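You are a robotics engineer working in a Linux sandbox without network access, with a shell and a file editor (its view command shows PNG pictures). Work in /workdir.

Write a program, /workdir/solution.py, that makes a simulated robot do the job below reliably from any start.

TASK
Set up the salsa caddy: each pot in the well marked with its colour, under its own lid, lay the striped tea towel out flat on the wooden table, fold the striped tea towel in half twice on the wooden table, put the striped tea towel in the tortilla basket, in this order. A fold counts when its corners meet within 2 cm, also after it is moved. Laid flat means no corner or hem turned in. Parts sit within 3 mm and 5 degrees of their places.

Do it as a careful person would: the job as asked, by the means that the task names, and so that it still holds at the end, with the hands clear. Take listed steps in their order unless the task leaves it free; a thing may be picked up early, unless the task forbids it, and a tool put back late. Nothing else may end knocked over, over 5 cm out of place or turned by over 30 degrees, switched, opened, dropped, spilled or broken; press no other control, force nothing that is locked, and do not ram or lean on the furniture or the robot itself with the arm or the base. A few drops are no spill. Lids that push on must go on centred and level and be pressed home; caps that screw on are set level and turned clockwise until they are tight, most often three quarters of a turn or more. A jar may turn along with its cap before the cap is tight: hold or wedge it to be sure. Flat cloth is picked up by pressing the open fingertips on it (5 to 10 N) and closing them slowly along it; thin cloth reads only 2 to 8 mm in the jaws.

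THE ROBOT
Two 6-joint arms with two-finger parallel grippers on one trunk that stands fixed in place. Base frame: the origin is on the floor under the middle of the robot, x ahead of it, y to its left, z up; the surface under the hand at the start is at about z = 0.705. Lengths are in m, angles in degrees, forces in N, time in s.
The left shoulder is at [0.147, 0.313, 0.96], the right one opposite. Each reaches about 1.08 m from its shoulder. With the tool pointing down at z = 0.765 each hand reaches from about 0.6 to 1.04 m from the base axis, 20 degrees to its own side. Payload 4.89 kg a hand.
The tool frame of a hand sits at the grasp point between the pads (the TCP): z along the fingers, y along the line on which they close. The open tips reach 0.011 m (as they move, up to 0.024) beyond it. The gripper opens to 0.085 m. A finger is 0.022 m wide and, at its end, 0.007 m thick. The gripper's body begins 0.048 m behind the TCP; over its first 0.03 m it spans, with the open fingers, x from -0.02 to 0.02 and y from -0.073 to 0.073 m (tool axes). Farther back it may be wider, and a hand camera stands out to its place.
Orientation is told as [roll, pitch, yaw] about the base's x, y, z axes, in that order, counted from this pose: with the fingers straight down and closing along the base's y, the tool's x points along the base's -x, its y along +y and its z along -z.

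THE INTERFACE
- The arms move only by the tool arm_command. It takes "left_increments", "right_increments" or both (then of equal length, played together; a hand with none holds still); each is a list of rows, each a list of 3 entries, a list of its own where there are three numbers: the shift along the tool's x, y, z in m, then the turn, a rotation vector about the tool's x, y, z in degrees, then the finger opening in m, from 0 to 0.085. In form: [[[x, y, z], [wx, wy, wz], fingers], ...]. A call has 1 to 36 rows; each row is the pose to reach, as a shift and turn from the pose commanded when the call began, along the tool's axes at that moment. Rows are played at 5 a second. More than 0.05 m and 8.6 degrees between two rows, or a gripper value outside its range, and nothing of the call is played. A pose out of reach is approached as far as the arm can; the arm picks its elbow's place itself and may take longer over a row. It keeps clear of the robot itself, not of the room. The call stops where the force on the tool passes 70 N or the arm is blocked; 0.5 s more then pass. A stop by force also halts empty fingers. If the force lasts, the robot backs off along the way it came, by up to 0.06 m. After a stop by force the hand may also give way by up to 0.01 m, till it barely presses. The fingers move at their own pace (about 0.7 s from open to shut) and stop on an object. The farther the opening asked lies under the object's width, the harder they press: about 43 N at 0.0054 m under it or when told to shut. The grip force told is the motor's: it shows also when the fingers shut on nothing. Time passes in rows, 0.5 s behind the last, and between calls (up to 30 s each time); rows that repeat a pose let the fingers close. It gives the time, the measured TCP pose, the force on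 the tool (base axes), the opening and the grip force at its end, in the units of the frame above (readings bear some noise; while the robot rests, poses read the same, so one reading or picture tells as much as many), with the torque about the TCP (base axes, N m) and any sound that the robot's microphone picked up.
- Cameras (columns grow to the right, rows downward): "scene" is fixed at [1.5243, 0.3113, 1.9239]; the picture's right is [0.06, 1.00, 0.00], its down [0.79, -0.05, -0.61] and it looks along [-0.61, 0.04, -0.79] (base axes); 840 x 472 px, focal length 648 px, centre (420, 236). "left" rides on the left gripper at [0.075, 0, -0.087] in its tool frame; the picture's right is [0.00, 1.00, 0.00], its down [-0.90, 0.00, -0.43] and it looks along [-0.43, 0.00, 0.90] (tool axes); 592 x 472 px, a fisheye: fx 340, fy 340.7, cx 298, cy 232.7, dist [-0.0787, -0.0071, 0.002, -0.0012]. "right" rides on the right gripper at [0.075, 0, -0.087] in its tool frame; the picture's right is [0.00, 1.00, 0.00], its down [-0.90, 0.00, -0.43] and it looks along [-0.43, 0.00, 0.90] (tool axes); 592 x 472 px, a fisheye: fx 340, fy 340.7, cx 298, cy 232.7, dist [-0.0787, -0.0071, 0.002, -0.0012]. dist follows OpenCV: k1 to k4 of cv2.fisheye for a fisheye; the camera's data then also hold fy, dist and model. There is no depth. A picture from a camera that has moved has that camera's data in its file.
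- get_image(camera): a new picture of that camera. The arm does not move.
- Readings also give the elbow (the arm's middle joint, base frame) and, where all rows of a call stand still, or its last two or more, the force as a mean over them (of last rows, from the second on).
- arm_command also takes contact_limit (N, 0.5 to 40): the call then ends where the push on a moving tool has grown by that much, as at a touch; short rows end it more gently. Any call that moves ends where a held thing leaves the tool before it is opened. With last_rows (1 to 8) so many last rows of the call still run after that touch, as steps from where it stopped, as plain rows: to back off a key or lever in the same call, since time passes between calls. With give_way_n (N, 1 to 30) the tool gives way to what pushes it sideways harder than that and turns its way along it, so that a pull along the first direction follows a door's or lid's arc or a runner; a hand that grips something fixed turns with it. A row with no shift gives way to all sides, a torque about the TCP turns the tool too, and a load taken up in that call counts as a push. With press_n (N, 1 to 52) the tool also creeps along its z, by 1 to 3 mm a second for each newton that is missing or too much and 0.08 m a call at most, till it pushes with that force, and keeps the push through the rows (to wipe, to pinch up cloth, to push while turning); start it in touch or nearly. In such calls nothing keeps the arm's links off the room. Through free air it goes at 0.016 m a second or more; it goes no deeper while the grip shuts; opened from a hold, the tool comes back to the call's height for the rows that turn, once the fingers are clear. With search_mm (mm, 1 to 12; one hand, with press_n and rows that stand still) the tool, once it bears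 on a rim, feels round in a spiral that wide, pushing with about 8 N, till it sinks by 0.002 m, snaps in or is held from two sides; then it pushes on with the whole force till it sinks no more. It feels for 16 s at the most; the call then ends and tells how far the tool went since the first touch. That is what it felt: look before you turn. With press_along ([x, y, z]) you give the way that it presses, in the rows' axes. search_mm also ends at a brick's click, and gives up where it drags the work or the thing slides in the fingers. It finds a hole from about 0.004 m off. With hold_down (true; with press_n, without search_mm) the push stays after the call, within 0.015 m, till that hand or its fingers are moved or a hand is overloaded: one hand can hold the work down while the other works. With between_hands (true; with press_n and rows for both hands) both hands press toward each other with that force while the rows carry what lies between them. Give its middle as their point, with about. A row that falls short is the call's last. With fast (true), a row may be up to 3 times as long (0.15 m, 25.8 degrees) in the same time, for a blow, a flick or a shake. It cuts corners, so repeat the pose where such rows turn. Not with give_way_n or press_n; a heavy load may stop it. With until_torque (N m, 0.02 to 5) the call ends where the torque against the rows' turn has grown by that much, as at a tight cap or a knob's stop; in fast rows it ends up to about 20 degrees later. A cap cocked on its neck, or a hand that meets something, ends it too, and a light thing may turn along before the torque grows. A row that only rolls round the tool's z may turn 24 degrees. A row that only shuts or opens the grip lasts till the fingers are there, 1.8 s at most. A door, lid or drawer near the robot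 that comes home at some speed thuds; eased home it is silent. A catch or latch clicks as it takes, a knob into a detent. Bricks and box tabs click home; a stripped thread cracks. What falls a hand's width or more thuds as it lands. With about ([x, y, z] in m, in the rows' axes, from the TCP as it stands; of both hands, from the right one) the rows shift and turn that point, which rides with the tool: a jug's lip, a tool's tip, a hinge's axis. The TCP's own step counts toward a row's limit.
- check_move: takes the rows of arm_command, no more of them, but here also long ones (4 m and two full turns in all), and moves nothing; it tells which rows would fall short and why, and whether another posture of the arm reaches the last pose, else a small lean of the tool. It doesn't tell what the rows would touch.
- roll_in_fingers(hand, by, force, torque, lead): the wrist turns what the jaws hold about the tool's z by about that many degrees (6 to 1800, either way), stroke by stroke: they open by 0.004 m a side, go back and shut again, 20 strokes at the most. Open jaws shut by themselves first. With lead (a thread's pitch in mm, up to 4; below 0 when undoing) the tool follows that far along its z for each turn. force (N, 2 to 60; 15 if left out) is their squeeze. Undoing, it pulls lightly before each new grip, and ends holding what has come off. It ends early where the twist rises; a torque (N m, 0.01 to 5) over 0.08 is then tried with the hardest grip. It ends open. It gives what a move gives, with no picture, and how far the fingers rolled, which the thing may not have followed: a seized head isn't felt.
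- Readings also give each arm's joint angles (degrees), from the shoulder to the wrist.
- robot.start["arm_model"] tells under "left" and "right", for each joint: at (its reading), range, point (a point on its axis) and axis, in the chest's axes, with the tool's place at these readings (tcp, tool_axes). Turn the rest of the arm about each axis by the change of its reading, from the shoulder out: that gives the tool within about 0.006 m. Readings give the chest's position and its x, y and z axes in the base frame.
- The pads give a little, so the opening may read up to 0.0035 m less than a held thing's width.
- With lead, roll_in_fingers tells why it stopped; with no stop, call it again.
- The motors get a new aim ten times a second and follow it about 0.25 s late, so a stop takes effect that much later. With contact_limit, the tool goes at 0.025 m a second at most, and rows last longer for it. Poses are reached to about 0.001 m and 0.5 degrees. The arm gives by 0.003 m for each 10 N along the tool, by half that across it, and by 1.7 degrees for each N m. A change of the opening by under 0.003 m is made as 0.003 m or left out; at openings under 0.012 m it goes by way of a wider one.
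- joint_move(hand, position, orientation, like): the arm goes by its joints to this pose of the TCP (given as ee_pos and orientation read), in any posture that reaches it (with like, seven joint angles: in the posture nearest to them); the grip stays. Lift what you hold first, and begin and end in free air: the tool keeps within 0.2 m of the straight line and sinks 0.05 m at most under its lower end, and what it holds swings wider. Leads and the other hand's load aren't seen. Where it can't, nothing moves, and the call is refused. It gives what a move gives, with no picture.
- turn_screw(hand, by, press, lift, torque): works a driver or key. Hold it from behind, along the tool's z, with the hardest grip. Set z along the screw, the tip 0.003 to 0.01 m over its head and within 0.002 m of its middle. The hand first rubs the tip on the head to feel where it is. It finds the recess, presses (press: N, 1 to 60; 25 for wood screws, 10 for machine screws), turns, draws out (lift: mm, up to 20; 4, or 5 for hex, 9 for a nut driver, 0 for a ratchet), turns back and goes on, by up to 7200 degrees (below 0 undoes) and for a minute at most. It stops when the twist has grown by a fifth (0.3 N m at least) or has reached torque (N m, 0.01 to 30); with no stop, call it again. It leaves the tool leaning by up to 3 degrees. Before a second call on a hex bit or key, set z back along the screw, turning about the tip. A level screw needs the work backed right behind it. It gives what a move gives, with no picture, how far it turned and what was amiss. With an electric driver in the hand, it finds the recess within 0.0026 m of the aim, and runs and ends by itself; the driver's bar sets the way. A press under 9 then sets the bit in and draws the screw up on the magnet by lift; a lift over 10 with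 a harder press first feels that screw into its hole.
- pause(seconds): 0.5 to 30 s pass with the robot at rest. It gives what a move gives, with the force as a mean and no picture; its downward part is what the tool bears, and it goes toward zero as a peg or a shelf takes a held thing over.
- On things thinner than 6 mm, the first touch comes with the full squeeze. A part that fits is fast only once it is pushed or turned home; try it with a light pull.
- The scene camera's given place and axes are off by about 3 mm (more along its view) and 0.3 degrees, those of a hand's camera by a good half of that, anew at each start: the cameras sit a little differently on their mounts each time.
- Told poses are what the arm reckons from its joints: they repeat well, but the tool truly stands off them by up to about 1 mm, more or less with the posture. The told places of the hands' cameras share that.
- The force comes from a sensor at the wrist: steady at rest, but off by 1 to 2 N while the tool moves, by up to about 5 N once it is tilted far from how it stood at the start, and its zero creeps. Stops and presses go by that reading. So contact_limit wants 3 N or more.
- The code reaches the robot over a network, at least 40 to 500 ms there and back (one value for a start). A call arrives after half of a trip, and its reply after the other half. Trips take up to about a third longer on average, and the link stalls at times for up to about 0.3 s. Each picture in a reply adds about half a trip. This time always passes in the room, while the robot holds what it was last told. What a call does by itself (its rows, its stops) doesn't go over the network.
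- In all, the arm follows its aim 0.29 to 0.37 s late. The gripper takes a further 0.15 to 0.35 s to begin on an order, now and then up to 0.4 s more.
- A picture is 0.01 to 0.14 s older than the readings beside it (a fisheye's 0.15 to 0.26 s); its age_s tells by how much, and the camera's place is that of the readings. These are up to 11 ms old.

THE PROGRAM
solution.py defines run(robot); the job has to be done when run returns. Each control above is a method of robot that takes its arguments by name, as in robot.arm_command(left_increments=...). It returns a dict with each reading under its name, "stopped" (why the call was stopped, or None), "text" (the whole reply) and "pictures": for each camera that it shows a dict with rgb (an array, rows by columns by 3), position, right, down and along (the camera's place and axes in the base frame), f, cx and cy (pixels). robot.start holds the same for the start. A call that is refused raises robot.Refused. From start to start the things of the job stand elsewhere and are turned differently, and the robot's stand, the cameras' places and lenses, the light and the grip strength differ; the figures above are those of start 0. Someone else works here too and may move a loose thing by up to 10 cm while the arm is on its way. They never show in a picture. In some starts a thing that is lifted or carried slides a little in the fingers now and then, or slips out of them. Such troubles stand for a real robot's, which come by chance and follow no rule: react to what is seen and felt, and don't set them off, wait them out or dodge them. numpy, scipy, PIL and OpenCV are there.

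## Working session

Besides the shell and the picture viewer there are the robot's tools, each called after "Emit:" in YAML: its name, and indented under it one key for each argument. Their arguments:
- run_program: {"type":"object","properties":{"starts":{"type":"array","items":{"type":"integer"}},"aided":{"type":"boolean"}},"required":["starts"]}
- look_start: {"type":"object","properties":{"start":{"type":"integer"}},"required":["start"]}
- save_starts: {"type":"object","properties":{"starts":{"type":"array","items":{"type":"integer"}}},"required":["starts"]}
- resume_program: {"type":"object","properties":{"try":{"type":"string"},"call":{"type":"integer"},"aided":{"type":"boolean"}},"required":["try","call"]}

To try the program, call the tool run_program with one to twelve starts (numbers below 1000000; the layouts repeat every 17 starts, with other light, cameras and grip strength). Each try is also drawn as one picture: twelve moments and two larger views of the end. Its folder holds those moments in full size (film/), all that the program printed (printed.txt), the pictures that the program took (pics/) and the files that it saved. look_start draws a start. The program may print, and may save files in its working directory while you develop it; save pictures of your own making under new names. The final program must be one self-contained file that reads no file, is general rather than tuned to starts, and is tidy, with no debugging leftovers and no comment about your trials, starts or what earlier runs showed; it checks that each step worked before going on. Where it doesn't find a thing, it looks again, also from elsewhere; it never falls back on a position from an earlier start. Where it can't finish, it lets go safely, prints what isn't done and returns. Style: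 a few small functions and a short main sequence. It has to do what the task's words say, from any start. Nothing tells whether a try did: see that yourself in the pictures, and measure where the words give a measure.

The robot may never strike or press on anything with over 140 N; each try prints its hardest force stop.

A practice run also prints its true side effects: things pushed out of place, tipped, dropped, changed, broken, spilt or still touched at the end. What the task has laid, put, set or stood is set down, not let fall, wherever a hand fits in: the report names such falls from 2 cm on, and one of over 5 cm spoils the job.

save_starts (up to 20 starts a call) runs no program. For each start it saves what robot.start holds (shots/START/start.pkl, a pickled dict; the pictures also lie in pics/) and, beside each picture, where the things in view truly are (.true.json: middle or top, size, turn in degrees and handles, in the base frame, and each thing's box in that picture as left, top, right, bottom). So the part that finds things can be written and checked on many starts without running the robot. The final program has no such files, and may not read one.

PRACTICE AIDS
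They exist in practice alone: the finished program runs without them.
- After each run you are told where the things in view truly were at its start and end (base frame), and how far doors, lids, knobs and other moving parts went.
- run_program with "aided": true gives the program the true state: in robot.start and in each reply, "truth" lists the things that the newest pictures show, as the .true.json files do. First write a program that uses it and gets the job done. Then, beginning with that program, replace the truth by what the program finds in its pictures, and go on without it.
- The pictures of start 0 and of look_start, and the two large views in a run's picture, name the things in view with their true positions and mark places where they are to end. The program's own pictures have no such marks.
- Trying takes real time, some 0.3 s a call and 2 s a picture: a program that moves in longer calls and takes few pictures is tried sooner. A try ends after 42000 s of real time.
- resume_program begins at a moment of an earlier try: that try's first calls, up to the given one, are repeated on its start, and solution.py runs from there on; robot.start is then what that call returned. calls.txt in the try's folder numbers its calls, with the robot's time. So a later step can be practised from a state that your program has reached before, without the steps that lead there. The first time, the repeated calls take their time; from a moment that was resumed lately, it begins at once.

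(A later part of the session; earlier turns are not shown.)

Emit:
run_program:
  starts: [74,75,76,77,78,79,80,81,82,83,84,85]
  aided: true

```text
start 74: the program ran to its end; ended at 1028 s after 430 calls; force stops 0; side effects: taco towel is still touched; picture: runs/075_start74/film.png
truly, at the start (base frame, m): salsa pot middle [0.737, 0.612, 0.738], turned -93.0 degrees; salsa lid middle [0.643, 0.516, 0.728], turned -67.0 degrees; salsa pot middle [0.748, 0.507, 0.738], turned 168.0 degrees; salsa lid middle [0.652, 0.727, 0.728], turned -26.0 degrees; salsa pot middle [0.752, 0.727, 0.738], turned 32.0 degrees; salsa lid middle [0.658, 0.635, 0.728], turned -1.0 degrees; striped tea towel middle [0.627, 0.284, 0.729], its own corners [[0.61, 0.241, 0.706], [0.643, 0.396, 0.712], [0.658, 0.333, 0.706], [0.609, 0.143, 0.706]], 20% lying open; wooden table top [0.736, -0.036, 0.705], turned 0.0 degrees; tortilla basket top [0.842, 0.288, 0.709], turned -78.0 degrees; coffee mill crank middle [0.74, -0.237, 0.903], turned to 0.0 degrees (shut 0.0, open 360.0); salsa caddy middle [0.517, 0.62, 0.717], turned -90.0 degrees; teal gym shorts middle [0.52, -0.183, 0.74], its own corners (two of the hem, then the upper outer ends) [[0.569, -0.194, 0.706], [0.564, -0.077, 0.706], [0.453, -0.064, 0.71], [0.43, -0.212, 0.707]], the middle of its top edge [0.499, -0.106, 0.706], 18% lying open; coffee mill middle [0.74, -0.17, 0.788], turned -90.0 degrees; coffee mill drawer middle [0.718, -0.17, 0.737], slid to 0.0 (shut 0.0, open 0.075); coffee pad middle [0.85, -0.075, 0.723], turned 0.0 degrees
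truly, at the end (base frame, m): salsa pot middle [0.737, 0.612, 0.738], turned -93.0 degrees; salsa lid middle [0.643, 0.516, 0.728], turned -67.0 degrees; salsa pot middle [0.748, 0.507, 0.738], turned 168.0 degrees; salsa lid middle [0.652, 0.727, 0.728], turned -26.0 degrees; salsa pot middle [0.752, 0.727, 0.738], turned 32.0 degrees; salsa lid middle [0.658, 0.635, 0.728], turned -1.0 degrees; striped tea towel middle [0.593, 0.138, 0.73], its own corners [[0.559, 0.325, 0.709], [0.616, 0.281, 0.737], [0.53, 0.09, 0.708], [0.497, 0.066, 0.706]], 26% lying open; wooden table top [0.736, -0.036, 0.705], turned 0.0 degrees; tortilla basket top [0.878, 0.284, 0.709], turned -90.0 degrees; coffee mill drawer middle [0.718, -0.17, 0.737], slid to 0.0 (shut 0.0, open 0.075); coffee mill middle [0.74, -0.17, 0.788], turned -90.0 degrees; teal gym shorts middle [0.52, -0.183, 0.74], its own corners (two of the hem, then the upper outer ends) [[0.569, -0.194, 0.706], [0.564, -0.076, 0.706], [0.453, -0.064, 0.71], [0.43, -0.212, 0.707]], the middle of its top edge [0.499, -0.106, 0.706], 18% lying open; coffee pad middle [0.85, -0.075, 0.723], turned 0.0 degrees; coffee pad middle [0.85, -0.075, 0.711], turned 0.0 degrees; coffee mill crank middle [0.74, -0.237, 0.903], turned to 0.0 degrees (shut 0.0, open 360.0); salsa caddy middle [0.517, 0.62, 0.717], turned -90.0 degrees
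truly, parts that move: coffee mill crank turns from 0 (shut) to 360 (open) degrees: 0 at the start, 0 to 0 on the way, 0 at the end; coffee mill drawer slides from 0 (shut) to 75 (open) mm: 0 at the start, 0 to 0 on the way, 0 at the end
#110 4, 30, #412 24, TIME UP at 430

start 75: the program ran to its end; ended at 1074 s after 450 calls; force stops 0; side effects: tortilla basket was pushed out of place; picture: runs/075_start75/film.png
truly, at the start (base frame, m): salsa pot middle [0.735, 0.63, 0.738], turned -90.0 degrees; salsa lid middle [0.677, 0.514, 0.728], turned 101.0 degrees; salsa pot middle [0.757, 0.524, 0.738], turned -99.0 degrees; salsa lid middle [0.65, 0.721, 0.728], turned -100.0 degrees; salsa pot middle [0.734, 0.727, 0.738], turned 57.0 degrees; salsa lid middle [0.619, 0.637, 0.728], turned -12.0 degrees; striped tea towel middle [0.596, 0.256, 0.73], its own corners [[0.599, 0.232, 0.706], [0.556, 0.372, 0.706], [0.637, 0.335, 0.706], [0.606, 0.098, 0.706]], 21% lying open; wooden table top [0.736, -0.036, 0.705], turned 0.0 degrees; tortilla basket top [0.828, 0.291, 0.709], turned -82.0 degrees; salsa caddy middle [0.517, 0.62, 0.717], turned -90.0 degrees; coffee mill crank middle [0.74, -0.237, 0.903], turned to 0.0 degrees (shut 0.0, open 360.0); teal gym shorts middle [0.52, -0.183, 0.74], its own corners (two of the hem, then the upper outer ends) [[0.569, -0.194, 0.706], [0.564, -0.077, 0.706], [0.453, -0.064, 0.71], [0.43, -0.212, 0.707]], the middle of its top edge [0.499, -0.106, 0.706], 18% lying open; coffee mill middle [0.74, -0.17, 0.788], turned -90.0 degrees; coffee mill drawer middle [0.718, -0.17, 0.737], slid to 0.0 (shut 0.0, open 0.075); salsa pot board middle [0.687, 0.63, 0.709], turned -90.0 degrees; coffee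 pad middle [0.85, -0.075, 0.723], turned 0.0 degrees
truly, at the end (base frame, m): salsa pot middle [0.735, 0.63, 0.738], turned -90.0 degrees; salsa lid middle [0.677, 0.514, 0.728], turned 101.0 degrees; salsa pot middle [0.757, 0.524, 0.738], turned -99.0 degrees; salsa lid middle [0.65, 0.721, 0.728], turned -100.0 degrees; salsa pot middle [0.734, 0.727, 0.738], turned 57.0 degrees; salsa lid middle [0.619, 0.637, 0.728], turned -12.0 degrees; striped tea towel middle [0.552, 0.173, 0.709], its own corners [[0.632, 0.147, 0.708], [0.707, 0.366, 0.706], [0.4, 0.371, 0.706], [0.382, 0.025, 0.706]], 77% lying open; wooden table top [0.736, -0.036, 0.705], turned 0.0 degrees; tortilla basket top [0.879, 0.29, 0.709], turned -90.0 degrees; teal gym shorts middle [0.52, -0.183, 0.74], its own corners (two of the hem, then the upper outer ends) [[0.569, -0.194, 0.706], [0.563, -0.076, 0.706], [0.453, -0.064, 0.71], [0.43, -0.212, 0.707]], the middle of its top edge [0.499, -0.106, 0.706], 18% lying open; salsa caddy middle [0.517, 0.62, 0.717], turned -90.0 degrees; coffee mill drawer middle [0.718, -0.17, 0.737], slid to 0.0 (shut 0.0, open 0.075); coffee mill middle [0.74, -0.17, 0.788], turned -90.0 degrees; salsa pot board middle [0.687, 0.63, 0.709], turned -90.0 degrees; coffee mill crank middle [0.74, -0.237, 0.903], turned to 0.0 degrees (shut 0.0, open 360.0); coffee pad middle [0.85, -0.075, 0.723], turned 0.0 degrees
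truly, parts that move: coffee mill crank turns from 0 (shut) to 360 (open) degrees: 0 at the start, 0 to 0 on the way, 0 at the end; coffee mill drawer slides from 0 (shut) to 75 (open) mm: 0 at the start, 0 to 0 on the way, 0 at the end
#81 7, 12, 9; ok #205 8, 15, 13; ok TIME UP at 450

start 76: the program ran to its end; ended at 1022 s after 458 calls; force stops 0; side effects: taco towel is still touched; picture: runs/075_start76/film.png
truly, at the start (base frame, m): salsa pot middle [0.685, 0.623, 0.738], turned 18.0 degrees; salsa lid middle [0.602, 0.464, 0.728], turned 112.0 degrees; salsa pot middle [0.713, 0.458, 0.738], turned -118.0 degrees; salsa lid middle [0.589, 0.666, 0.728], turned -90.0 degrees; salsa pot middle [0.696, 0.7, 0.738], turned 4.0 degrees; salsa lid middle [0.589, 0.58, 0.728], turned -90.0 degrees; striped tea towel middle [0.604, 0.187, 0.729], its own corners [[0.586, 0.158, 0.706], [0.581, 0.313, 0.706], [0.641, 0.274, 0.706], [0.611, 0.032, 0.706]], 20% lying open; wooden table top [0.686, -0.087, 0.705], turned 0.0 degrees; tortilla basket top [0.802, 0.242, 0.709], turned -81.0 degrees; salsa caddy middle [0.467, 0.57, 0.717], turned -90.0 degrees; coffee mill crank middle [0.69, -0.287, 0.903], turned to 0.0 degrees (shut 0.0, open 360.0); coffee mill middle [0.69, -0.22, 0.788], turned -90.0 degrees; coffee mill drawer middle [0.668, -0.22, 0.737], slid to 0.0 (shut 0.0, open 0.075); teal gym shorts middle [0.47, -0.233, 0.74], its own corners (two of the hem, then the upper outer ends) [[0.519, -0.244, 0.706], [0.514, -0.127, 0.706], [0.403, -0.114, 0.71], [0.38, -0.262, 0.707]], the middle of its top edge [0.449, -0.156, 0.706], 18% lying open; coffee pad middle [0.8, -0.125, 0.723], turned 0.0 degrees; coffee pad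 middle [0.8, -0.125, 0.711], turned 0.0 degrees
truly, at the end (base frame, m): salsa pot middle [0.685, 0.623, 0.738], turned 18.0 degrees; salsa lid middle [0.602, 0.464, 0.728], turned 112.0 degrees; salsa pot middle [0.713, 0.458, 0.738], turned -118.0 degrees; salsa lid middle [0.589, 0.666, 0.728], turned -90.0 degrees; salsa pot middle [0.696, 0.7, 0.738], turned 4.0 degrees; salsa lid middle [0.589, 0.58, 0.728], turned -90.0 degrees; striped tea towel middle [0.42, 0.194, 0.719], its own corners [[0.471, 0.096, 0.719], [0.405, 0.415, 0.709], [0.569, 0.234, 0.726], [0.38, -0.002, 0.707]], 37% lying open; wooden table top [0.686, -0.087, 0.705], turned 0.0 degrees; tortilla basket top [0.832, 0.242, 0.709], turned -90.0 degrees; teal gym shorts middle [0.47, -0.233, 0.74], its own corners (two of the hem, then the upper outer ends) [[0.519, -0.244, 0.706], [0.513, -0.125, 0.706], [0.403, -0.114, 0.71], [0.38, -0.262, 0.707]], the middle of its top edge [0.449, -0.156, 0.706], 18% lying open; tortilla basket middle [0.832, 0.242, 0.725], turned -90.0 degrees; salsa caddy middle [0.467, 0.57, 0.717], turned -90.0 degrees; salsa pot board middle [0.637, 0.58, 0.709], turned -90.0 degrees; coffee mill drawer middle [0.668, -0.22, 0.737], slid to 0.0 (shut 0.0, open 0.075); coffee mill middle [0.69, -0.22, 0.788], turned -90.0 degrees; coffee pad middle [0.8, -0.125, 0.723], turned 0.0 degrees
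truly, parts that move: coffee mill crank turns from 0 (shut) to 360 (open) degrees: 0 at the start, 0 to 0 on the way, 0 at the end; coffee mill drawer slides from 0 (shut) to 75 (open) mm: 0 at the start, 0 to 0 on the way, 0 at the end
#89 4, 282, 205, #206 8, 14, 17; ok #373 5, 13, 48; TIME UP at 458

start 77: the program ran to its end; ended at 926 s after 387 calls; force stops 0; side effects: taco towel is still touched; picture: runs/075_start77/film.png
truly, at the start (base frame, m): salsa pot middle [0.786, 0.537, 0.738], turned -91.0 degrees; salsa lid middle [0.669, 0.428, 0.728], turned 15.0 degrees; salsa pot middle [0.794, 0.42, 0.738], turned -109.0 degrees; salsa lid middle [0.68, 0.649, 0.728], turned -58.0 degrees; salsa pot middle [0.776, 0.634, 0.738], turned -45.0 degrees; salsa lid middle [0.69, 0.538, 0.728], turned -91.0 degrees; striped tea towel middle [0.68, 0.192, 0.728], its own corners [[0.654, 0.154, 0.706], [0.657, 0.307, 0.706], [0.726, 0.266, 0.706], [0.72, 0.028, 0.706]], 23% lying open; wooden table top [0.786, -0.136, 0.705], turned 0.0 degrees; tortilla basket top [0.886, 0.213, 0.709], turned -87.0 degrees; salsa caddy middle [0.567, 0.52, 0.717], turned -90.0 degrees; teal gym shorts middle [0.57, -0.283, 0.74], its own corners (two of the hem, then the upper outer ends) [[0.619, -0.294, 0.706], [0.614, -0.177, 0.706], [0.503, -0.164, 0.71], [0.48, -0.312, 0.707]], the middle of its top edge [0.549, -0.206, 0.706], 18% lying open; coffee mill crank middle [0.79, -0.337, 0.903], turned to 0.0 degrees (shut 0.0, open 360.0); coffee mill middle [0.79, -0.27, 0.788], turned -90.0 degrees; coffee mill drawer middle [0.768, -0.27, 0.737], slid to 0.0 (shut 0.0, open 0.075)
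truly, at the end (base frame, m): salsa pot middle [0.786, 0.537, 0.738], turned -91.0 degrees; salsa lid middle [0.669, 0.428, 0.728], turned 15.0 degrees; salsa pot middle [0.794, 0.42, 0.738], turned -109.0 degrees; salsa lid middle [0.68, 0.649, 0.728], turned -58.0 degrees; salsa pot middle [0.776, 0.634, 0.738], turned -45.0 degrees; salsa lid middle [0.69, 0.538, 0.728], turned -91.0 degrees; striped tea towel middle [0.542, 0.133, 0.719], its own corners [[0.625, 0.052, 0.716], [0.494, 0.361, 0.748], [0.694, 0.177, 0.71], [0.529, -0.093, 0.748]], 45% lying open; wooden table top [0.786, -0.136, 0.705], turned 0.0 degrees; tortilla basket top [0.915, 0.21, 0.709], turned -90.0 degrees; salsa caddy middle [0.567, 0.52, 0.717], turned -90.0 degrees; teal gym shorts middle [0.57, -0.283, 0.74], its own corners (two of the hem, then the upper outer ends) [[0.619, -0.294, 0.706], [0.614, -0.176, 0.706], [0.503, -0.164, 0.71], [0.48, -0.312, 0.707]], the middle of its top edge [0.549, -0.206, 0.706], 18% lying open; salsa pot board middle [0.738, 0.537, 0.709], turned -91.0 degrees; coffee mill drawer middle [0.768, -0.27, 0.737], slid to 0.0 (shut 0.0, open 0.075); coffee mill middle [0.79, -0.27, 0.788], turned -90.0 degrees; coffee mill crank middle [0.79, -0.337, 0.903], turned to 0.0 degrees (shut 0.0, open 360.0); coffee pad middle [0.9, -0.175, 0.723], turned 0.0 degrees
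truly, parts that move: coffee mill crank turns from 0 (shut) to 360 (open) degrees: 0 at the start, 0 to 0 on the way, 0 at the end; coffee mill drawer slides from 0 (shut) to 75 (open) mm: 0 at the start, 0 to 0 on the way, 0 at the end
#292 31, 45, TIME UP at 387

start 78: the program ran to its end; ended at 980 s after 436 calls; force stops 0; side effects: taco towel is still touched; picture: runs/075_start78/film.png
truly, at the start (base frame, m): salsa pot middle [0.84, 0.526, 0.738], turned -90.0 degrees; salsa lid middle [0.757, 0.396, 0.727], turned 8.0 degrees; salsa pot middle [0.877, 0.407, 0.738], turned -101.0 degrees; salsa lid middle [0.749, 0.641, 0.728], turned -177.0 degrees; salsa pot middle [0.84, 0.612, 0.738], turned -90.0 degrees; salsa lid middle [0.742, 0.552, 0.728], turned 23.0 degrees; striped tea towel middle [0.686, 0.158, 0.734], its own corners [[0.671, 0.12, 0.706], [0.642, 0.256, 0.706], [0.699, 0.236, 0.706], [0.69, 0.01, 0.706]], 21% lying open; wooden table top [0.836, -0.136, 0.705], turned 0.0 degrees; tortilla basket top [0.941, 0.186, 0.709], turned -94.0 degrees; salsa caddy middle [0.617, 0.52, 0.717], turned -90.0 degrees; salsa pot board middle [0.792, 0.526, 0.709], turned -90.0 degrees; teal gym shorts middle [0.62, -0.283, 0.74], its own corners (two of the hem, then the upper outer ends) [[0.669, -0.294, 0.706], [0.664, -0.177, 0.706], [0.553, -0.164, 0.71], [0.53, -0.312, 0.707]], the middle of its top edge [0.599, -0.206, 0.706], 18% lying open; coffee mill crank middle [0.84, -0.337, 0.903], turned to 0.0 degrees (shut 0.0, open 360.0); coffee mill drawer middle [0.818, -0.27, 0.737], slid to 0.0 (shut 0.0, open 0.075); coffee mill middle [0.84, -0.27, 0.788], turned -90.0 degrees
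truly, at the end (base frame, m): salsa pot middle [0.84, 0.526, 0.738], turned -90.0 degrees; salsa lid middle [0.757, 0.396, 0.727], turned 8.0 degrees; salsa pot middle [0.877, 0.407, 0.738], turned -101.0 degrees; salsa lid middle [0.749, 0.641, 0.728], turned -177.0 degrees; salsa pot middle [0.84, 0.612, 0.738], turned -90.0 degrees; salsa lid middle [0.742, 0.552, 0.728], turned 23.0 degrees; striped tea towel middle [0.632, 0.124, 0.709], its own corners [[0.527, -0.03, 0.706], [0.521, -0.003, 0.708], [0.523, 0.257, 0.715], [0.527, 0.276, 0.706]], 49% lying open; wooden table top [0.836, -0.136, 0.705], turned 0.0 degrees; tortilla basket top [0.976, 0.187, 0.709], turned -90.0 degrees; tortilla basket middle [0.976, 0.187, 0.725], turned -90.0 degrees; coffee pad middle [0.95, -0.175, 0.723], turned 0.0 degrees; coffee pad middle [0.95, -0.175, 0.711], turned 0.0 degrees; salsa caddy middle [0.617, 0.52, 0.717], turned -90.0 degrees; coffee mill drawer middle [0.818, -0.27, 0.737], slid to 0.0 (shut 0.0, open 0.075); teal gym shorts middle [0.62, -0.283, 0.74], its own corners (two of the hem, then the upper outer ends) [[0.669, -0.294, 0.706], [0.664, -0.176, 0.706], [0.553, -0.164, 0.71], [0.53, -0.312, 0.707]], the middle of its top edge [0.599, -0.206, 0.706], 18% lying open; coffee mill middle [0.84, -0.27, 0.788], turned -90.0 degrees
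truly, parts that move: coffee mill crank turns from 0 (shut) to 360 (open) degrees: 0 at the start, 0 to 0 on the way, 0 at the end; coffee mill drawer slides from 0 (shut) to 75 (open) mm: 0 at the start, 0 to 0 on the way, 0 at the end
#133 5, 9, 36; #273 10, 15, 40; #427 11, TIME UP at 436

start 79: the program ran to its end; ended at 1028 s after 436 calls; force stops 0; side effects: taco towel is still touched; picture: runs/075_start79/film.png
truly, at the start (base frame, m): salsa pot middle [0.735, 0.58, 0.738], turned -90.0 degrees; salsa lid middle [0.624, 0.459, 0.728], turned -40.0 degrees; salsa pot middle [0.766, 0.445, 0.735], turned 34.0 degrees; salsa lid middle [0.621, 0.712, 0.726], turned -20.0 degrees; salsa pot middle [0.726, 0.699, 0.738], turned -149.0 degrees; salsa lid middle [0.639, 0.58, 0.728], turned -90.0 degrees; striped tea towel middle [0.569, 0.256, 0.729], its own corners [[0.554, 0.218, 0.706], [0.563, 0.37, 0.706], [0.601, 0.304, 0.706], [0.604, 0.1, 0.706]], 22% lying open; wooden table top [0.736, -0.087, 0.705], turned 0.0 degrees; tortilla basket top [0.876, 0.24, 0.709], turned -90.0 degrees; salsa caddy middle [0.517, 0.57, 0.717], turned -90.0 degrees; salsa pot board middle [0.687, 0.58, 0.709], turned -90.0 degrees; coffee mill crank middle [0.74, -0.287, 0.903], turned to 0.0 degrees (shut 0.0, open 360.0); teal gym shorts middle [0.52, -0.233, 0.74], its own corners (two of the hem, then the upper outer ends) [[0.569, -0.244, 0.706], [0.564, -0.127, 0.706], [0.453, -0.114, 0.71], [0.43, -0.262, 0.707]], the middle of its top edge [0.499, -0.156, 0.706], 18% lying open; coffee mill middle [0.74, -0.22, 0.788], turned -90.0 degrees; coffee mill drawer middle [0.718, -0.22, 0.737], slid to 0.0 (shut 0.0, open 0.075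); coffee pad middle [0.85, -0.125, 0.723], turned 0.0 degrees
truly, at the end (base frame, m): salsa pot middle [0.735, 0.58, 0.738], turned -90.0 degrees; salsa lid middle [0.624, 0.459, 0.728], turned -40.0 degrees; salsa pot middle [0.766, 0.445, 0.735], turned 34.0 degrees; salsa lid middle [0.621, 0.712, 0.726], turned -20.0 degrees; salsa pot middle [0.726, 0.699, 0.738], turned -149.0 degrees; salsa lid middle [0.639, 0.58, 0.728], turned -90.0 degrees; striped tea towel middle [0.566, 0.31, 0.758], its own corners [[0.586, 0.241, 0.706], [0.661, 0.407, 0.918], [0.675, 0.409, 0.706], [0.464, 0.156, 0.706]], 36% lying open; wooden table top [0.736, -0.087, 0.705], turned 0.0 degrees; tortilla basket top [0.876, 0.24, 0.709], turned -90.0 degrees; salsa pot board middle [0.687, 0.58, 0.709], turned -90.0 degrees; salsa caddy middle [0.517, 0.57, 0.717], turned -90.0 degrees; tortilla basket middle [0.876, 0.24, 0.725], turned -90.0 degrees; teal gym shorts middle [0.52, -0.233, 0.74], its own corners (two of the hem, then the upper outer ends) [[0.569, -0.244, 0.706], [0.562, -0.125, 0.706], [0.452, -0.114, 0.71], [0.43, -0.262, 0.707]], the middle of its top edge [0.499, -0.156, 0.706], 18% lying open
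truly, parts that move: coffee mill crank turns from 0 (shut) to 360 (open) degrees: 0 at the start, 0 to 0 on the way, 0 at the end; coffee mill drawer slides from 0 (shut) to 75 (open) mm: 0 at the start, 0 to 0 on the way, 0 at the end
#92 2, 31, TIME UP at 436

start 80: the program ran to its end; ended at 1024 s after 468 calls; force stops 0; side effects: taco towel is still touched; picture: runs/075_start80/film.png
truly, at the start (base frame, m): salsa pot middle [0.785, 0.615, 0.738], turned 134.0 degrees; salsa lid middle [0.668, 0.45, 0.726], turned 179.0 degrees; salsa pot middle [0.78, 0.519, 0.738], turned -5.0 degrees; salsa lid middle [0.689, 0.666, 0.728], turned -90.0 degrees; salsa pot middle [0.793, 0.7, 0.738], turned -11.0 degrees; salsa lid middle [0.689, 0.58, 0.728], turned -90.0 degrees; striped tea towel middle [0.6, 0.228, 0.731], its own corners [[0.593, 0.192, 0.706], [0.56, 0.331, 0.706], [0.618, 0.31, 0.706], [0.618, 0.078, 0.706]], 19% lying open; wooden table top [0.786, -0.087, 0.705], turned 0.0 degrees; tortilla basket top [0.889, 0.25, 0.709], turned -84.0 degrees; salsa caddy middle [0.567, 0.57, 0.717], turned -90.0 degrees; teal gym shorts middle [0.57, -0.233, 0.74], its own corners (two of the hem, then the upper outer ends) [[0.619, -0.244, 0.706], [0.614, -0.127, 0.706], [0.503, -0.114, 0.71], [0.48, -0.262, 0.707]], the middle of its top edge [0.549, -0.156, 0.706], 18% lying open; coffee mill drawer middle [0.768, -0.22, 0.737], slid to 0.0 (shut 0.0, open 0.075); coffee mill middle [0.79, -0.22, 0.788], turned -90.0 degrees; coffee mill crank middle [0.79, -0.287, 0.903], turned to 0.0 degrees (shut 0.0, open 360.0); salsa pot board middle [0.737, 0.58, 0.709], turned -90.0 degrees; coffee pad middle [0.9, -0.125, 0.723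], turned 0.0 degrees
truly, at the end (base frame, m): salsa pot middle [0.785, 0.615, 0.738], turned 134.0 degrees; salsa lid middle [0.668, 0.45, 0.726], turned 179.0 degrees; salsa pot middle [0.78, 0.519, 0.738], turned -5.0 degrees; salsa lid middle [0.689, 0.666, 0.728], turned -90.0 degrees; salsa pot middle [0.793, 0.7, 0.738], turned -11.0 degrees; salsa lid middle [0.689, 0.58, 0.728], turned -90.0 degrees; striped tea towel middle [0.616, 0.158, 0.712], its own corners [[0.746, 0.302, 0.706], [0.742, 0.005, 0.721], [0.468, -0.064, 0.707], [0.459, 0.363, 0.706]], 88% lying open; wooden table top [0.786, -0.087, 0.705], turned 0.0 degrees; tortilla basket top [0.92, 0.248, 0.709], turned -90.0 degrees; tortilla basket middle [0.92, 0.248, 0.725], turned -90.0 degrees; coffee pad middle [0.9, -0.125, 0.723], turned 0.0 degrees; coffee pad middle [0.9, -0.125, 0.711], turned 0.0 degrees; coffee mill drawer middle [0.768, -0.22, 0.737], slid to 0.0 (shut 0.0, open 0.075); coffee mill middle [0.79, -0.22, 0.788], turned -90.0 degrees; salsa pot board middle [0.737, 0.58, 0.709], turned -90.0 degrees; teal gym shorts middle [0.57, -0.233, 0.74], its own corners (two of the hem, then the upper outer ends) [[0.619, -0.244, 0.706], [0.613, -0.126, 0.706], [0.503, -0.114, 0.71], [0.48, -0.262, 0.707]], the middle of its top edge [0.549, -0.156, 0.706], 18% lying open
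truly, parts that move: coffee mill drawer slides from 0 (shut) to 75 (open) mm: 0 at the start, 0 to 0 on the way, 0 at the end; coffee mill crank turns from 0 (shut) to 360 (open) degrees: 0 at the start, 0 to 0 on the way, 0 at the end
#175 5, 11, 30; ok #354 22, 96, TIME UP at 468

start 81: the program ran to its end; ended at 1062 s after 447 calls; force stops 0; side effects: taco towel is still touched; picture: runs/075_start81/film.png
truly, at the start (base frame, m): salsa pot middle [0.835, 0.58, 0.738], turned -90.0 degrees; salsa lid middle [0.714, 0.475, 0.728], turned 2.0 degrees; salsa pot middle [0.825, 0.442, 0.735], turned -44.0 degrees; salsa lid middle [0.739, 0.666, 0.728], turned -90.0 degrees; salsa pot middle [0.819, 0.721, 0.734], turned -65.0 degrees; salsa lid middle [0.739, 0.58, 0.728], turned -90.0 degrees; striped tea towel middle [0.678, 0.178, 0.731], its own corners [[0.668, 0.144, 0.706], [0.683, 0.3, 0.706], [0.707, 0.261, 0.723], [0.707, 0.021, 0.706]], 21% lying open; wooden table top [0.836, -0.087, 0.705], turned 0.0 degrees; tortilla basket top [0.938, 0.233, 0.709], turned -98.0 degrees; salsa caddy middle [0.617, 0.57, 0.717], turned -90.0 degrees; salsa pot board middle [0.787, 0.58, 0.709], turned -90.0 degrees; teal gym shorts middle [0.62, -0.233, 0.74], its own corners (two of the hem, then the upper outer ends) [[0.669, -0.244, 0.706], [0.664, -0.127, 0.706], [0.553, -0.114, 0.71], [0.53, -0.262, 0.707]], the middle of its top edge [0.599, -0.156, 0.706], 18% lying open; coffee mill crank middle [0.84, -0.287, 0.903], turned to 0.0 degrees (shut 0.0, open 360.0); coffee mill drawer middle [0.818, -0.22, 0.737], slid to 0.0 (shut 0.0, open 0.075); coffee mill middle [0.84, -0.22, 0.788], turned -90.0 degrees
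truly, at the end (base frame, m): salsa pot middle [0.835, 0.58, 0.738], turned -90.0 degrees; salsa lid middle [0.714, 0.475, 0.728], turned 2.0 degrees; salsa pot middle [0.827, 0.442, 0.735], turned -45.0 degrees; salsa lid middle [0.739, 0.666, 0.728], turned -90.0 degrees; salsa pot middle [0.819, 0.721, 0.734], turned -65.0 degrees; salsa lid middle [0.739, 0.58, 0.728], turned -90.0 degrees; striped tea towel middle [0.638, 0.079, 0.896], its own corners [[0.64, 0.014, 0.786], [0.69, 0.019, 0.84], [0.708, 0.055, 0.934], [0.693, 0.063, 1.002]], 11% lying open; wooden table top [0.836, -0.087, 0.705], turned 0.0 degrees; tortilla basket top [0.975, 0.232, 0.709], turned -90.0 degrees; salsa caddy middle [0.617, 0.57, 0.717], turned -90.0 degrees; salsa pot board middle [0.787, 0.58, 0.709], turned -90.0 degrees; coffee mill crank middle [0.84, -0.287, 0.903], turned to 0.0 degrees (shut 0.0, open 360.0); teal gym shorts middle [0.62, -0.233, 0.74], its own corners (two of the hem, then the upper outer ends) [[0.669, -0.244, 0.706], [0.664, -0.127, 0.706], [0.553, -0.114, 0.71], [0.53, -0.262, 0.707]], the middle of its top edge [0.599, -0.156, 0.706], 18% lying open; coffee mill middle [0.84, -0.22, 0.788], turned -90.0 degrees; coffee mill drawer middle [0.818, -0.22, 0.737], slid to 0.0 (shut 0.0, open 0.075)
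truly, parts that move: coffee mill crank turns from 0 (shut) to 360 (open) degrees: 0 at the start, 0 to 0 on the way, 0 at the end; coffee mill drawer slides from 0 (shut) to 75 (open) mm: 0 at the start, 0 to 0 on the way, 0 at the end
#128 4, 19, 21; ok #358 11, 14, solution.py:1176: RuntimeWarning: invalid value encountered in scalar divide
  print('FOLDED', 3, r3(cloth.box().size), r3(cloth.area / cloth.box().size.prod(), 2), r3(cloth.box().middle - self.basket.middle))
17; TIME UP at 447

start 82: the program ran to its end; ended at 1004 s after 455 calls; force stops 0; side effects: taco towel is still touched; picture: runs/075_start82/film.png
truly, at the start (base frame, m): salsa pot middle [0.785, 0.63, 0.738], turned -90.0 degrees; salsa lid middle [0.689, 0.544, 0.728], turned -90.0 degrees; salsa pot middle [0.764, 0.553, 0.738], turned 26.0 degrees; salsa lid middle [0.718, 0.761, 0.726], turned -48.0 degrees; salsa pot middle [0.803, 0.765, 0.735], turned -173.0 degrees; salsa lid middle [0.689, 0.63, 0.728], turned -90.0 degrees; striped tea towel middle [0.624, 0.237, 0.73], its own corners [[0.64, 0.226, 0.706], [0.582, 0.36, 0.706], [0.641, 0.321, 0.706], [0.636, 0.078, 0.706]], 22% lying open; wooden table top [0.786, -0.036, 0.705], turned 0.0 degrees; tortilla basket top [0.924, 0.313, 0.709], turned -102.0 degrees; salsa caddy middle [0.567, 0.62, 0.717], turned -90.0 degrees; coffee mill crank middle [0.79, -0.237, 0.903], turned to 0.0 degrees (shut 0.0, open 360.0); teal gym shorts middle [0.57, -0.183, 0.74], its own corners (two of the hem, then the upper outer ends) [[0.619, -0.194, 0.706], [0.614, -0.077, 0.706], [0.503, -0.064, 0.71], [0.48, -0.212, 0.707]], the middle of its top edge [0.549, -0.106, 0.706], 18% lying open; salsa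 pot board middle [0.737, 0.63, 0.709], turned -90.0 degrees; coffee mill middle [0.79, -0.17, 0.788], turned -90.0 degrees; coffee mill drawer middle [0.768, -0.17, 0.737], slid to 0.0 (shut 0.0, open 0.075)
truly, at the end (base frame, m): salsa pot middle [0.785, 0.63, 0.738], turned -90.0 degrees; salsa lid middle [0.689, 0.544, 0.728], turned -90.0 degrees; salsa pot middle [0.764, 0.553, 0.738], turned 26.0 degrees; salsa lid middle [0.718, 0.761, 0.726], turned -48.0 degrees; salsa pot middle [0.803, 0.765, 0.735], turned -173.0 degrees; salsa lid middle [0.689, 0.63, 0.728], turned -90.0 degrees; striped tea towel middle [0.55, 0.207, 0.711], its own corners [[0.533, 0.039, 0.707], [0.736, 0.305, 0.709], [0.492, 0.432, 0.706], [0.607, 0.088, 0.706]], 52% lying open; wooden table top [0.786, -0.036, 0.705], turned 0.0 degrees; tortilla basket top [0.922, 0.309, 0.709], turned -90.0 degrees; teal gym shorts middle [0.57, -0.183, 0.74], its own corners (two of the hem, then the upper outer ends) [[0.619, -0.194, 0.706], [0.613, -0.076, 0.706], [0.502, -0.064, 0.71], [0.48, -0.212, 0.707]], the middle of its top edge [0.549, -0.106, 0.706], 18% lying open; salsa caddy middle [0.567, 0.62, 0.717], turned -90.0 degrees; salsa pot board middle [0.737, 0.63, 0.709], turned -90.0 degrees; coffee mill drawer middle [0.768, -0.17, 0.737], slid to 0.0 (shut 0.0, open 0.075); coffee mill middle [0.79, -0.17, 0.788], turned -90.0 degrees; coffee pad middle [0.9, -0.075, 0.723], turned 0.0 degrees; coffee pad middle [0.9, -0.075, 0.711], turned 0.0 degrees
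truly, parts that move: coffee mill crank turns from 0 (shut) to 360 (open) degrees: 0 at the start, 0 to 0 on the way, 0 at the end; coffee mill drawer slides from 0 (shut) to 75 (open) mm: 0 at the start, 0 to 0 on the way, 0 at the end
#73 5, 21, 19; ok TIME UP at 455

start 83: the program ran to its end; ended at 1059 s after 506 calls; force stops 0; side effects: taco towel is still touched; picture: runs/075_start83/film.png
truly, at the start (base frame, m): salsa pot middle [0.775, 0.627, 0.738], turned -92.0 degrees; salsa lid middle [0.676, 0.545, 0.728], turned -92.0 degrees; salsa pot middle [0.769, 0.525, 0.738], turned 1.0 degrees; salsa lid middle [0.665, 0.745, 0.728], turned -157.0 degrees; salsa pot middle [0.799, 0.768, 0.734], turned -102.0 degrees; salsa lid middle [0.706, 0.624, 0.728], turned -178.0 degrees; striped tea towel middle [0.653, 0.241, 0.73], its own corners [[0.636, 0.21, 0.706], [0.612, 0.354, 0.706], [0.7, 0.315, 0.706], [0.67, 0.085, 0.706]], 21% lying open; wooden table top [0.786, -0.036, 0.705], turned 0.0 degrees; tortilla basket top [0.89, 0.309, 0.709], turned -78.0 degrees; salsa caddy middle [0.567, 0.62, 0.717], turned -90.0 degrees; teal gym shorts middle [0.57, -0.183, 0.74], its own corners (two of the hem, then the upper outer ends) [[0.619, -0.194, 0.706], [0.614, -0.077, 0.706], [0.503, -0.064, 0.71], [0.48, -0.212, 0.707]], the middle of its top edge [0.549, -0.106, 0.706], 18% lying open; coffee mill crank middle [0.79, -0.237, 0.903], turned to 0.0 degrees (shut 0.0, open 360.0); coffee mill drawer middle [0.768, -0.17, 0.737], slid to 0.0 (shut 0.0, open 0.075); coffee mill middle [0.79, -0.17, 0.788], turned -90.0 degrees; salsa pot board middle [0.727, 0.629, 0.709], turned -92.0 degrees; coffee pad middle [0.9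, -0.075, 0.723], turned 0.0 degrees
truly, at the end (base frame, m): salsa pot middle [0.775, 0.627, 0.738], turned -92.0 degrees; salsa lid middle [0.676, 0.545, 0.728], turned -92.0 degrees; salsa pot middle [0.769, 0.525, 0.738], turned 1.0 degrees; salsa lid middle [0.665, 0.745, 0.728], turned -157.0 degrees; salsa pot middle [0.799, 0.768, 0.734], turned -102.0 degrees; salsa lid middle [0.706, 0.624, 0.728], turned -178.0 degrees; striped tea towel middle [0.604, 0.074, 0.862], its own corners [[0.594, 0.053, 0.757], [0.549, 0.123, 0.713], [0.63, -0.017, 0.841], [0.599, 0.055, 0.996]], 13% lying open; wooden table top [0.786, -0.036, 0.705], turned 0.0 degrees; tortilla basket top [0.919, 0.308, 0.709], turned -90.0 degrees; salsa caddy middle [0.567, 0.62, 0.717], turned -90.0 degrees; coffee mill crank middle [0.79, -0.237, 0.903], turned to 0.0 degrees (shut 0.0, open 360.0); teal gym shorts middle [0.57, -0.183, 0.74], its own corners (two of the hem, then the upper outer ends) [[0.619, -0.194, 0.706], [0.613, -0.076, 0.706], [0.503, -0.064, 0.71], [0.48, -0.212, 0.707]], the middle of its top edge [0.549, -0.106, 0.706], 18% lying open; coffee mill middle [0.79, -0.17, 0.788], turned -90.0 degrees; salsa pot board middle [0.727, 0.629, 0.709], turned -92.0 degrees; coffee mill drawer middle [0.768, -0.17, 0.737], slid to 0.0 (shut 0.0, open 0.075); coffee pad middle [0.9, -0.075, 0.723], turned 0.0 degrees
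truly, parts that move: coffee mill crank turns from 0 (shut) to 360 (open) degrees: 0 at the start, 0 to 0 on the way, 0 at the end; coffee mill drawer slides from 0 (shut) to 75 (open) mm: 0 at the start, 0 to 0 on the way, 0 at the end
#87 6, 11, 10; ok #218 12, 9, 27; ok #427 7, 24, 53; TIME UP at 506

start 84: the program ran to its end; ended at 1086 s after 442 calls; force stops 1, the hardest at 70 N; side effects: taco towel is still touched; picture: runs/075_start84/film.png
truly, at the start (base frame, m): salsa pot middle [0.737, 0.487, 0.738], turned -91.0 degrees; salsa lid middle [0.64, 0.403, 0.728], turned -91.0 degrees; salsa pot middle [0.743, 0.392, 0.738], turned -41.0 degrees; salsa lid middle [0.642, 0.575, 0.728], turned -91.0 degrees; salsa pot middle [0.752, 0.628, 0.734], turned -118.0 degrees; salsa lid middle [0.641, 0.489, 0.728], turned -91.0 degrees; striped tea towel middle [0.587, 0.211, 0.731], its own corners [[0.574, 0.172, 0.706], [0.567, 0.314, 0.706], [0.615, 0.276, 0.706], [0.62, 0.043, 0.706]], 21% lying open; wooden table top [0.736, -0.136, 0.705], turned 0.0 degrees; tortilla basket top [0.872, 0.19, 0.709], turned -90.0 degrees; salsa caddy middle [0.517, 0.52, 0.717], turned -90.0 degrees; salsa pot board middle [0.689, 0.488, 0.709], turned -91.0 degrees; teal gym shorts middle [0.52, -0.283, 0.74], its own corners (two of the hem, then the upper outer ends) [[0.569, -0.294, 0.706], [0.564, -0.177, 0.706], [0.453, -0.164, 0.71], [0.43, -0.312, 0.707]], the middle of its top edge [0.499, -0.206, 0.706], 18% lying open; coffee mill crank middle [0.74, -0.337, 0.903], turned to 0.0 degrees (shut 0.0, open 360.0); coffee mill middle [0.74, -0.27, 0.788], turned -90.0 degrees; coffee mill drawer middle [0.718, -0.27, 0.737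], slid to 0.0 (shut 0.0, open 0.075); coffee pad middle [0.85, -0.175, 0.723], turned 0.0 degrees
truly, at the end (base frame, m): salsa pot middle [0.737, 0.487, 0.738], turned -91.0 degrees; salsa lid middle [0.64, 0.403, 0.728], turned -91.0 degrees; salsa pot middle [0.743, 0.392, 0.738], turned -41.0 degrees; salsa lid middle [0.642, 0.575, 0.728], turned -91.0 degrees; salsa pot middle [0.752, 0.628, 0.734], turned -118.0 degrees; salsa lid middle [0.641, 0.489, 0.728], turned -91.0 degrees; striped tea towel middle [0.576, -0.017, 0.753], its own corners [[0.476, 0.191, 0.706], [0.603, -0.115, 0.706], [0.662, -0.111, 0.91], [0.593, 0.076, 0.708]], 31% lying open; wooden table top [0.736, -0.136, 0.705], turned 0.0 degrees; tortilla basket top [0.872, 0.19, 0.709], turned -90.0 degrees; coffee mill crank middle [0.74, -0.337, 0.903], turned to 0.0 degrees (shut 0.0, open 360.0); coffee mill middle [0.74, -0.27, 0.788], turned -90.0 degrees; coffee mill drawer middle [0.718, -0.27, 0.737], slid to 0.0 (shut 0.0, open 0.075); teal gym shorts middle [0.52, -0.283, 0.74], its own corners (two of the hem, then the upper outer ends) [[0.569, -0.294, 0.706], [0.563, -0.175, 0.706], [0.452, -0.164, 0.71], [0.43, -0.312, 0.707]], the middle of its top edge [0.499, -0.206, 0.706], 18% lying open; coffee pad middle [0.85, -0.175, 0.723], turned 0.0 degrees; coffee pad middle [0.85, -0.175, 0.711], turned 0.0 degrees; salsa caddy middle [0.517, 0.52, 0.717], turned -90.0 degrees
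truly, parts that move: coffee mill crank turns from 0 (shut) to 360 (open) degrees: 0 at the start, 0 to 0 on the way, 0 at the end; coffee mill drawer slides from 0 (shut) to 75 (open) mm: 0 at the start, 0 to 0 on the way, 0 at the end
#149 5, 13, 16; #429 34, TIME UP at 442

start 85: the program ran to its end; ended at 992 s after 450 calls; force stops 0; side effects: none; picture: runs/075_start85/film.png
truly, at the start (base frame, m): salsa pot middle [0.709, 0.655, 0.738], turned 2.0 degrees; salsa lid middle [0.626, 0.592, 0.728], turned -94.0 degrees; salsa pot middle [0.727, 0.568, 0.738], turned 96.0 degrees; salsa lid middle [0.638, 0.796, 0.728], turned -56.0 degrees; salsa pot middle [0.729, 0.808, 0.735], turned -21.0 degrees; salsa lid middle [0.632, 0.678, 0.728], turned -94.0 degrees; striped tea towel middle [0.561, 0.314, 0.73], its own corners [[0.536, 0.28, 0.706], [0.52, 0.426, 0.706], [0.589, 0.386, 0.706], [0.626, 0.153, 0.706]], 23% lying open; wooden table top [0.736, 0.014, 0.705], turned 0.0 degrees; tortilla basket top [0.87, 0.339, 0.709], turned -99.0 degrees; teal gym shorts middle [0.52, -0.133, 0.74], its own corners (two of the hem, then the upper outer ends) [[0.569, -0.144, 0.706], [0.564, -0.027, 0.706], [0.453, -0.014, 0.71], [0.43, -0.162, 0.707]], the middle of its top edge [0.499, -0.056, 0.706], 18% lying open; salsa caddy middle [0.517, 0.67, 0.717], turned -90.0 degrees; coffee mill crank middle [0.74, -0.187, 0.903], turned to 0.0 degrees (shut 0.0, open 360.0); coffee mill drawer middle [0.718, -0.12, 0.737], slid to 0.0 (shut 0.0, open 0.075); coffee mill middle [0.74, -0.12, 0.788], turned -90.0 degrees; salsa pot board middle [0.68, 0.675, 0.709], turned -94.0 degrees
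truly, at the end (base frame, m): salsa pot middle [0.709, 0.655, 0.738], turned 2.0 degrees; salsa lid middle [0.626, 0.592, 0.728], turned -94.0 degrees; salsa pot middle [0.727, 0.568, 0.738], turned 96.0 degrees; salsa lid middle [0.638, 0.796, 0.728], turned -56.0 degrees; salsa pot middle [0.729, 0.808, 0.735], turned -21.0 degrees; salsa lid middle [0.632, 0.678, 0.728], turned -94.0 degrees; striped tea towel middle [0.879, 0.34, 0.713], its own corners [[0.797, 0.241, 0.711], [0.799, 0.246, 0.71], [0.814, 0.238, 0.717], [0.797, 0.242, 0.72]], 26% lying open; wooden table top [0.736, 0.014, 0.705], turned 0.0 degrees; tortilla basket top [0.871, 0.337, 0.709], turned -90.0 degrees; coffee mill crank middle [0.74, -0.187, 0.903], turned to 0.0 degrees (shut 0.0, open 360.0); tortilla basket middle [0.871, 0.337, 0.725], turned -90.0 degrees; teal gym shorts middle [0.52, -0.133, 0.74], its own corners (two of the hem, then the upper outer ends) [[0.569, -0.144, 0.706], [0.564, -0.026, 0.706], [0.453, -0.014, 0.71], [0.43, -0.162, 0.707]], the middle of its top edge [0.499, -0.056, 0.706], 18% lying open; coffee mill middle [0.74, -0.12, 0.788], turned -90.0 degrees; coffee mill drawer middle [0.718, -0.12, 0.737], slid to 0.0 (shut 0.0, open 0.075); mug middle [0.694, -0.281, 0.751], turned 150.0 degrees
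truly, parts that move: coffee mill crank turns from 0 (shut) to 360 (open) degrees: 0 at the start, 0 to 0 on the way, 0 at the end; coffee mill drawer slides from 0 (shut) to 75 (open) mm: 0 at the start, 0 to 0 on the way, 0 at the end
#219 4, 8, 12; ok #408 6, 9, 18; ok The job is done.
```

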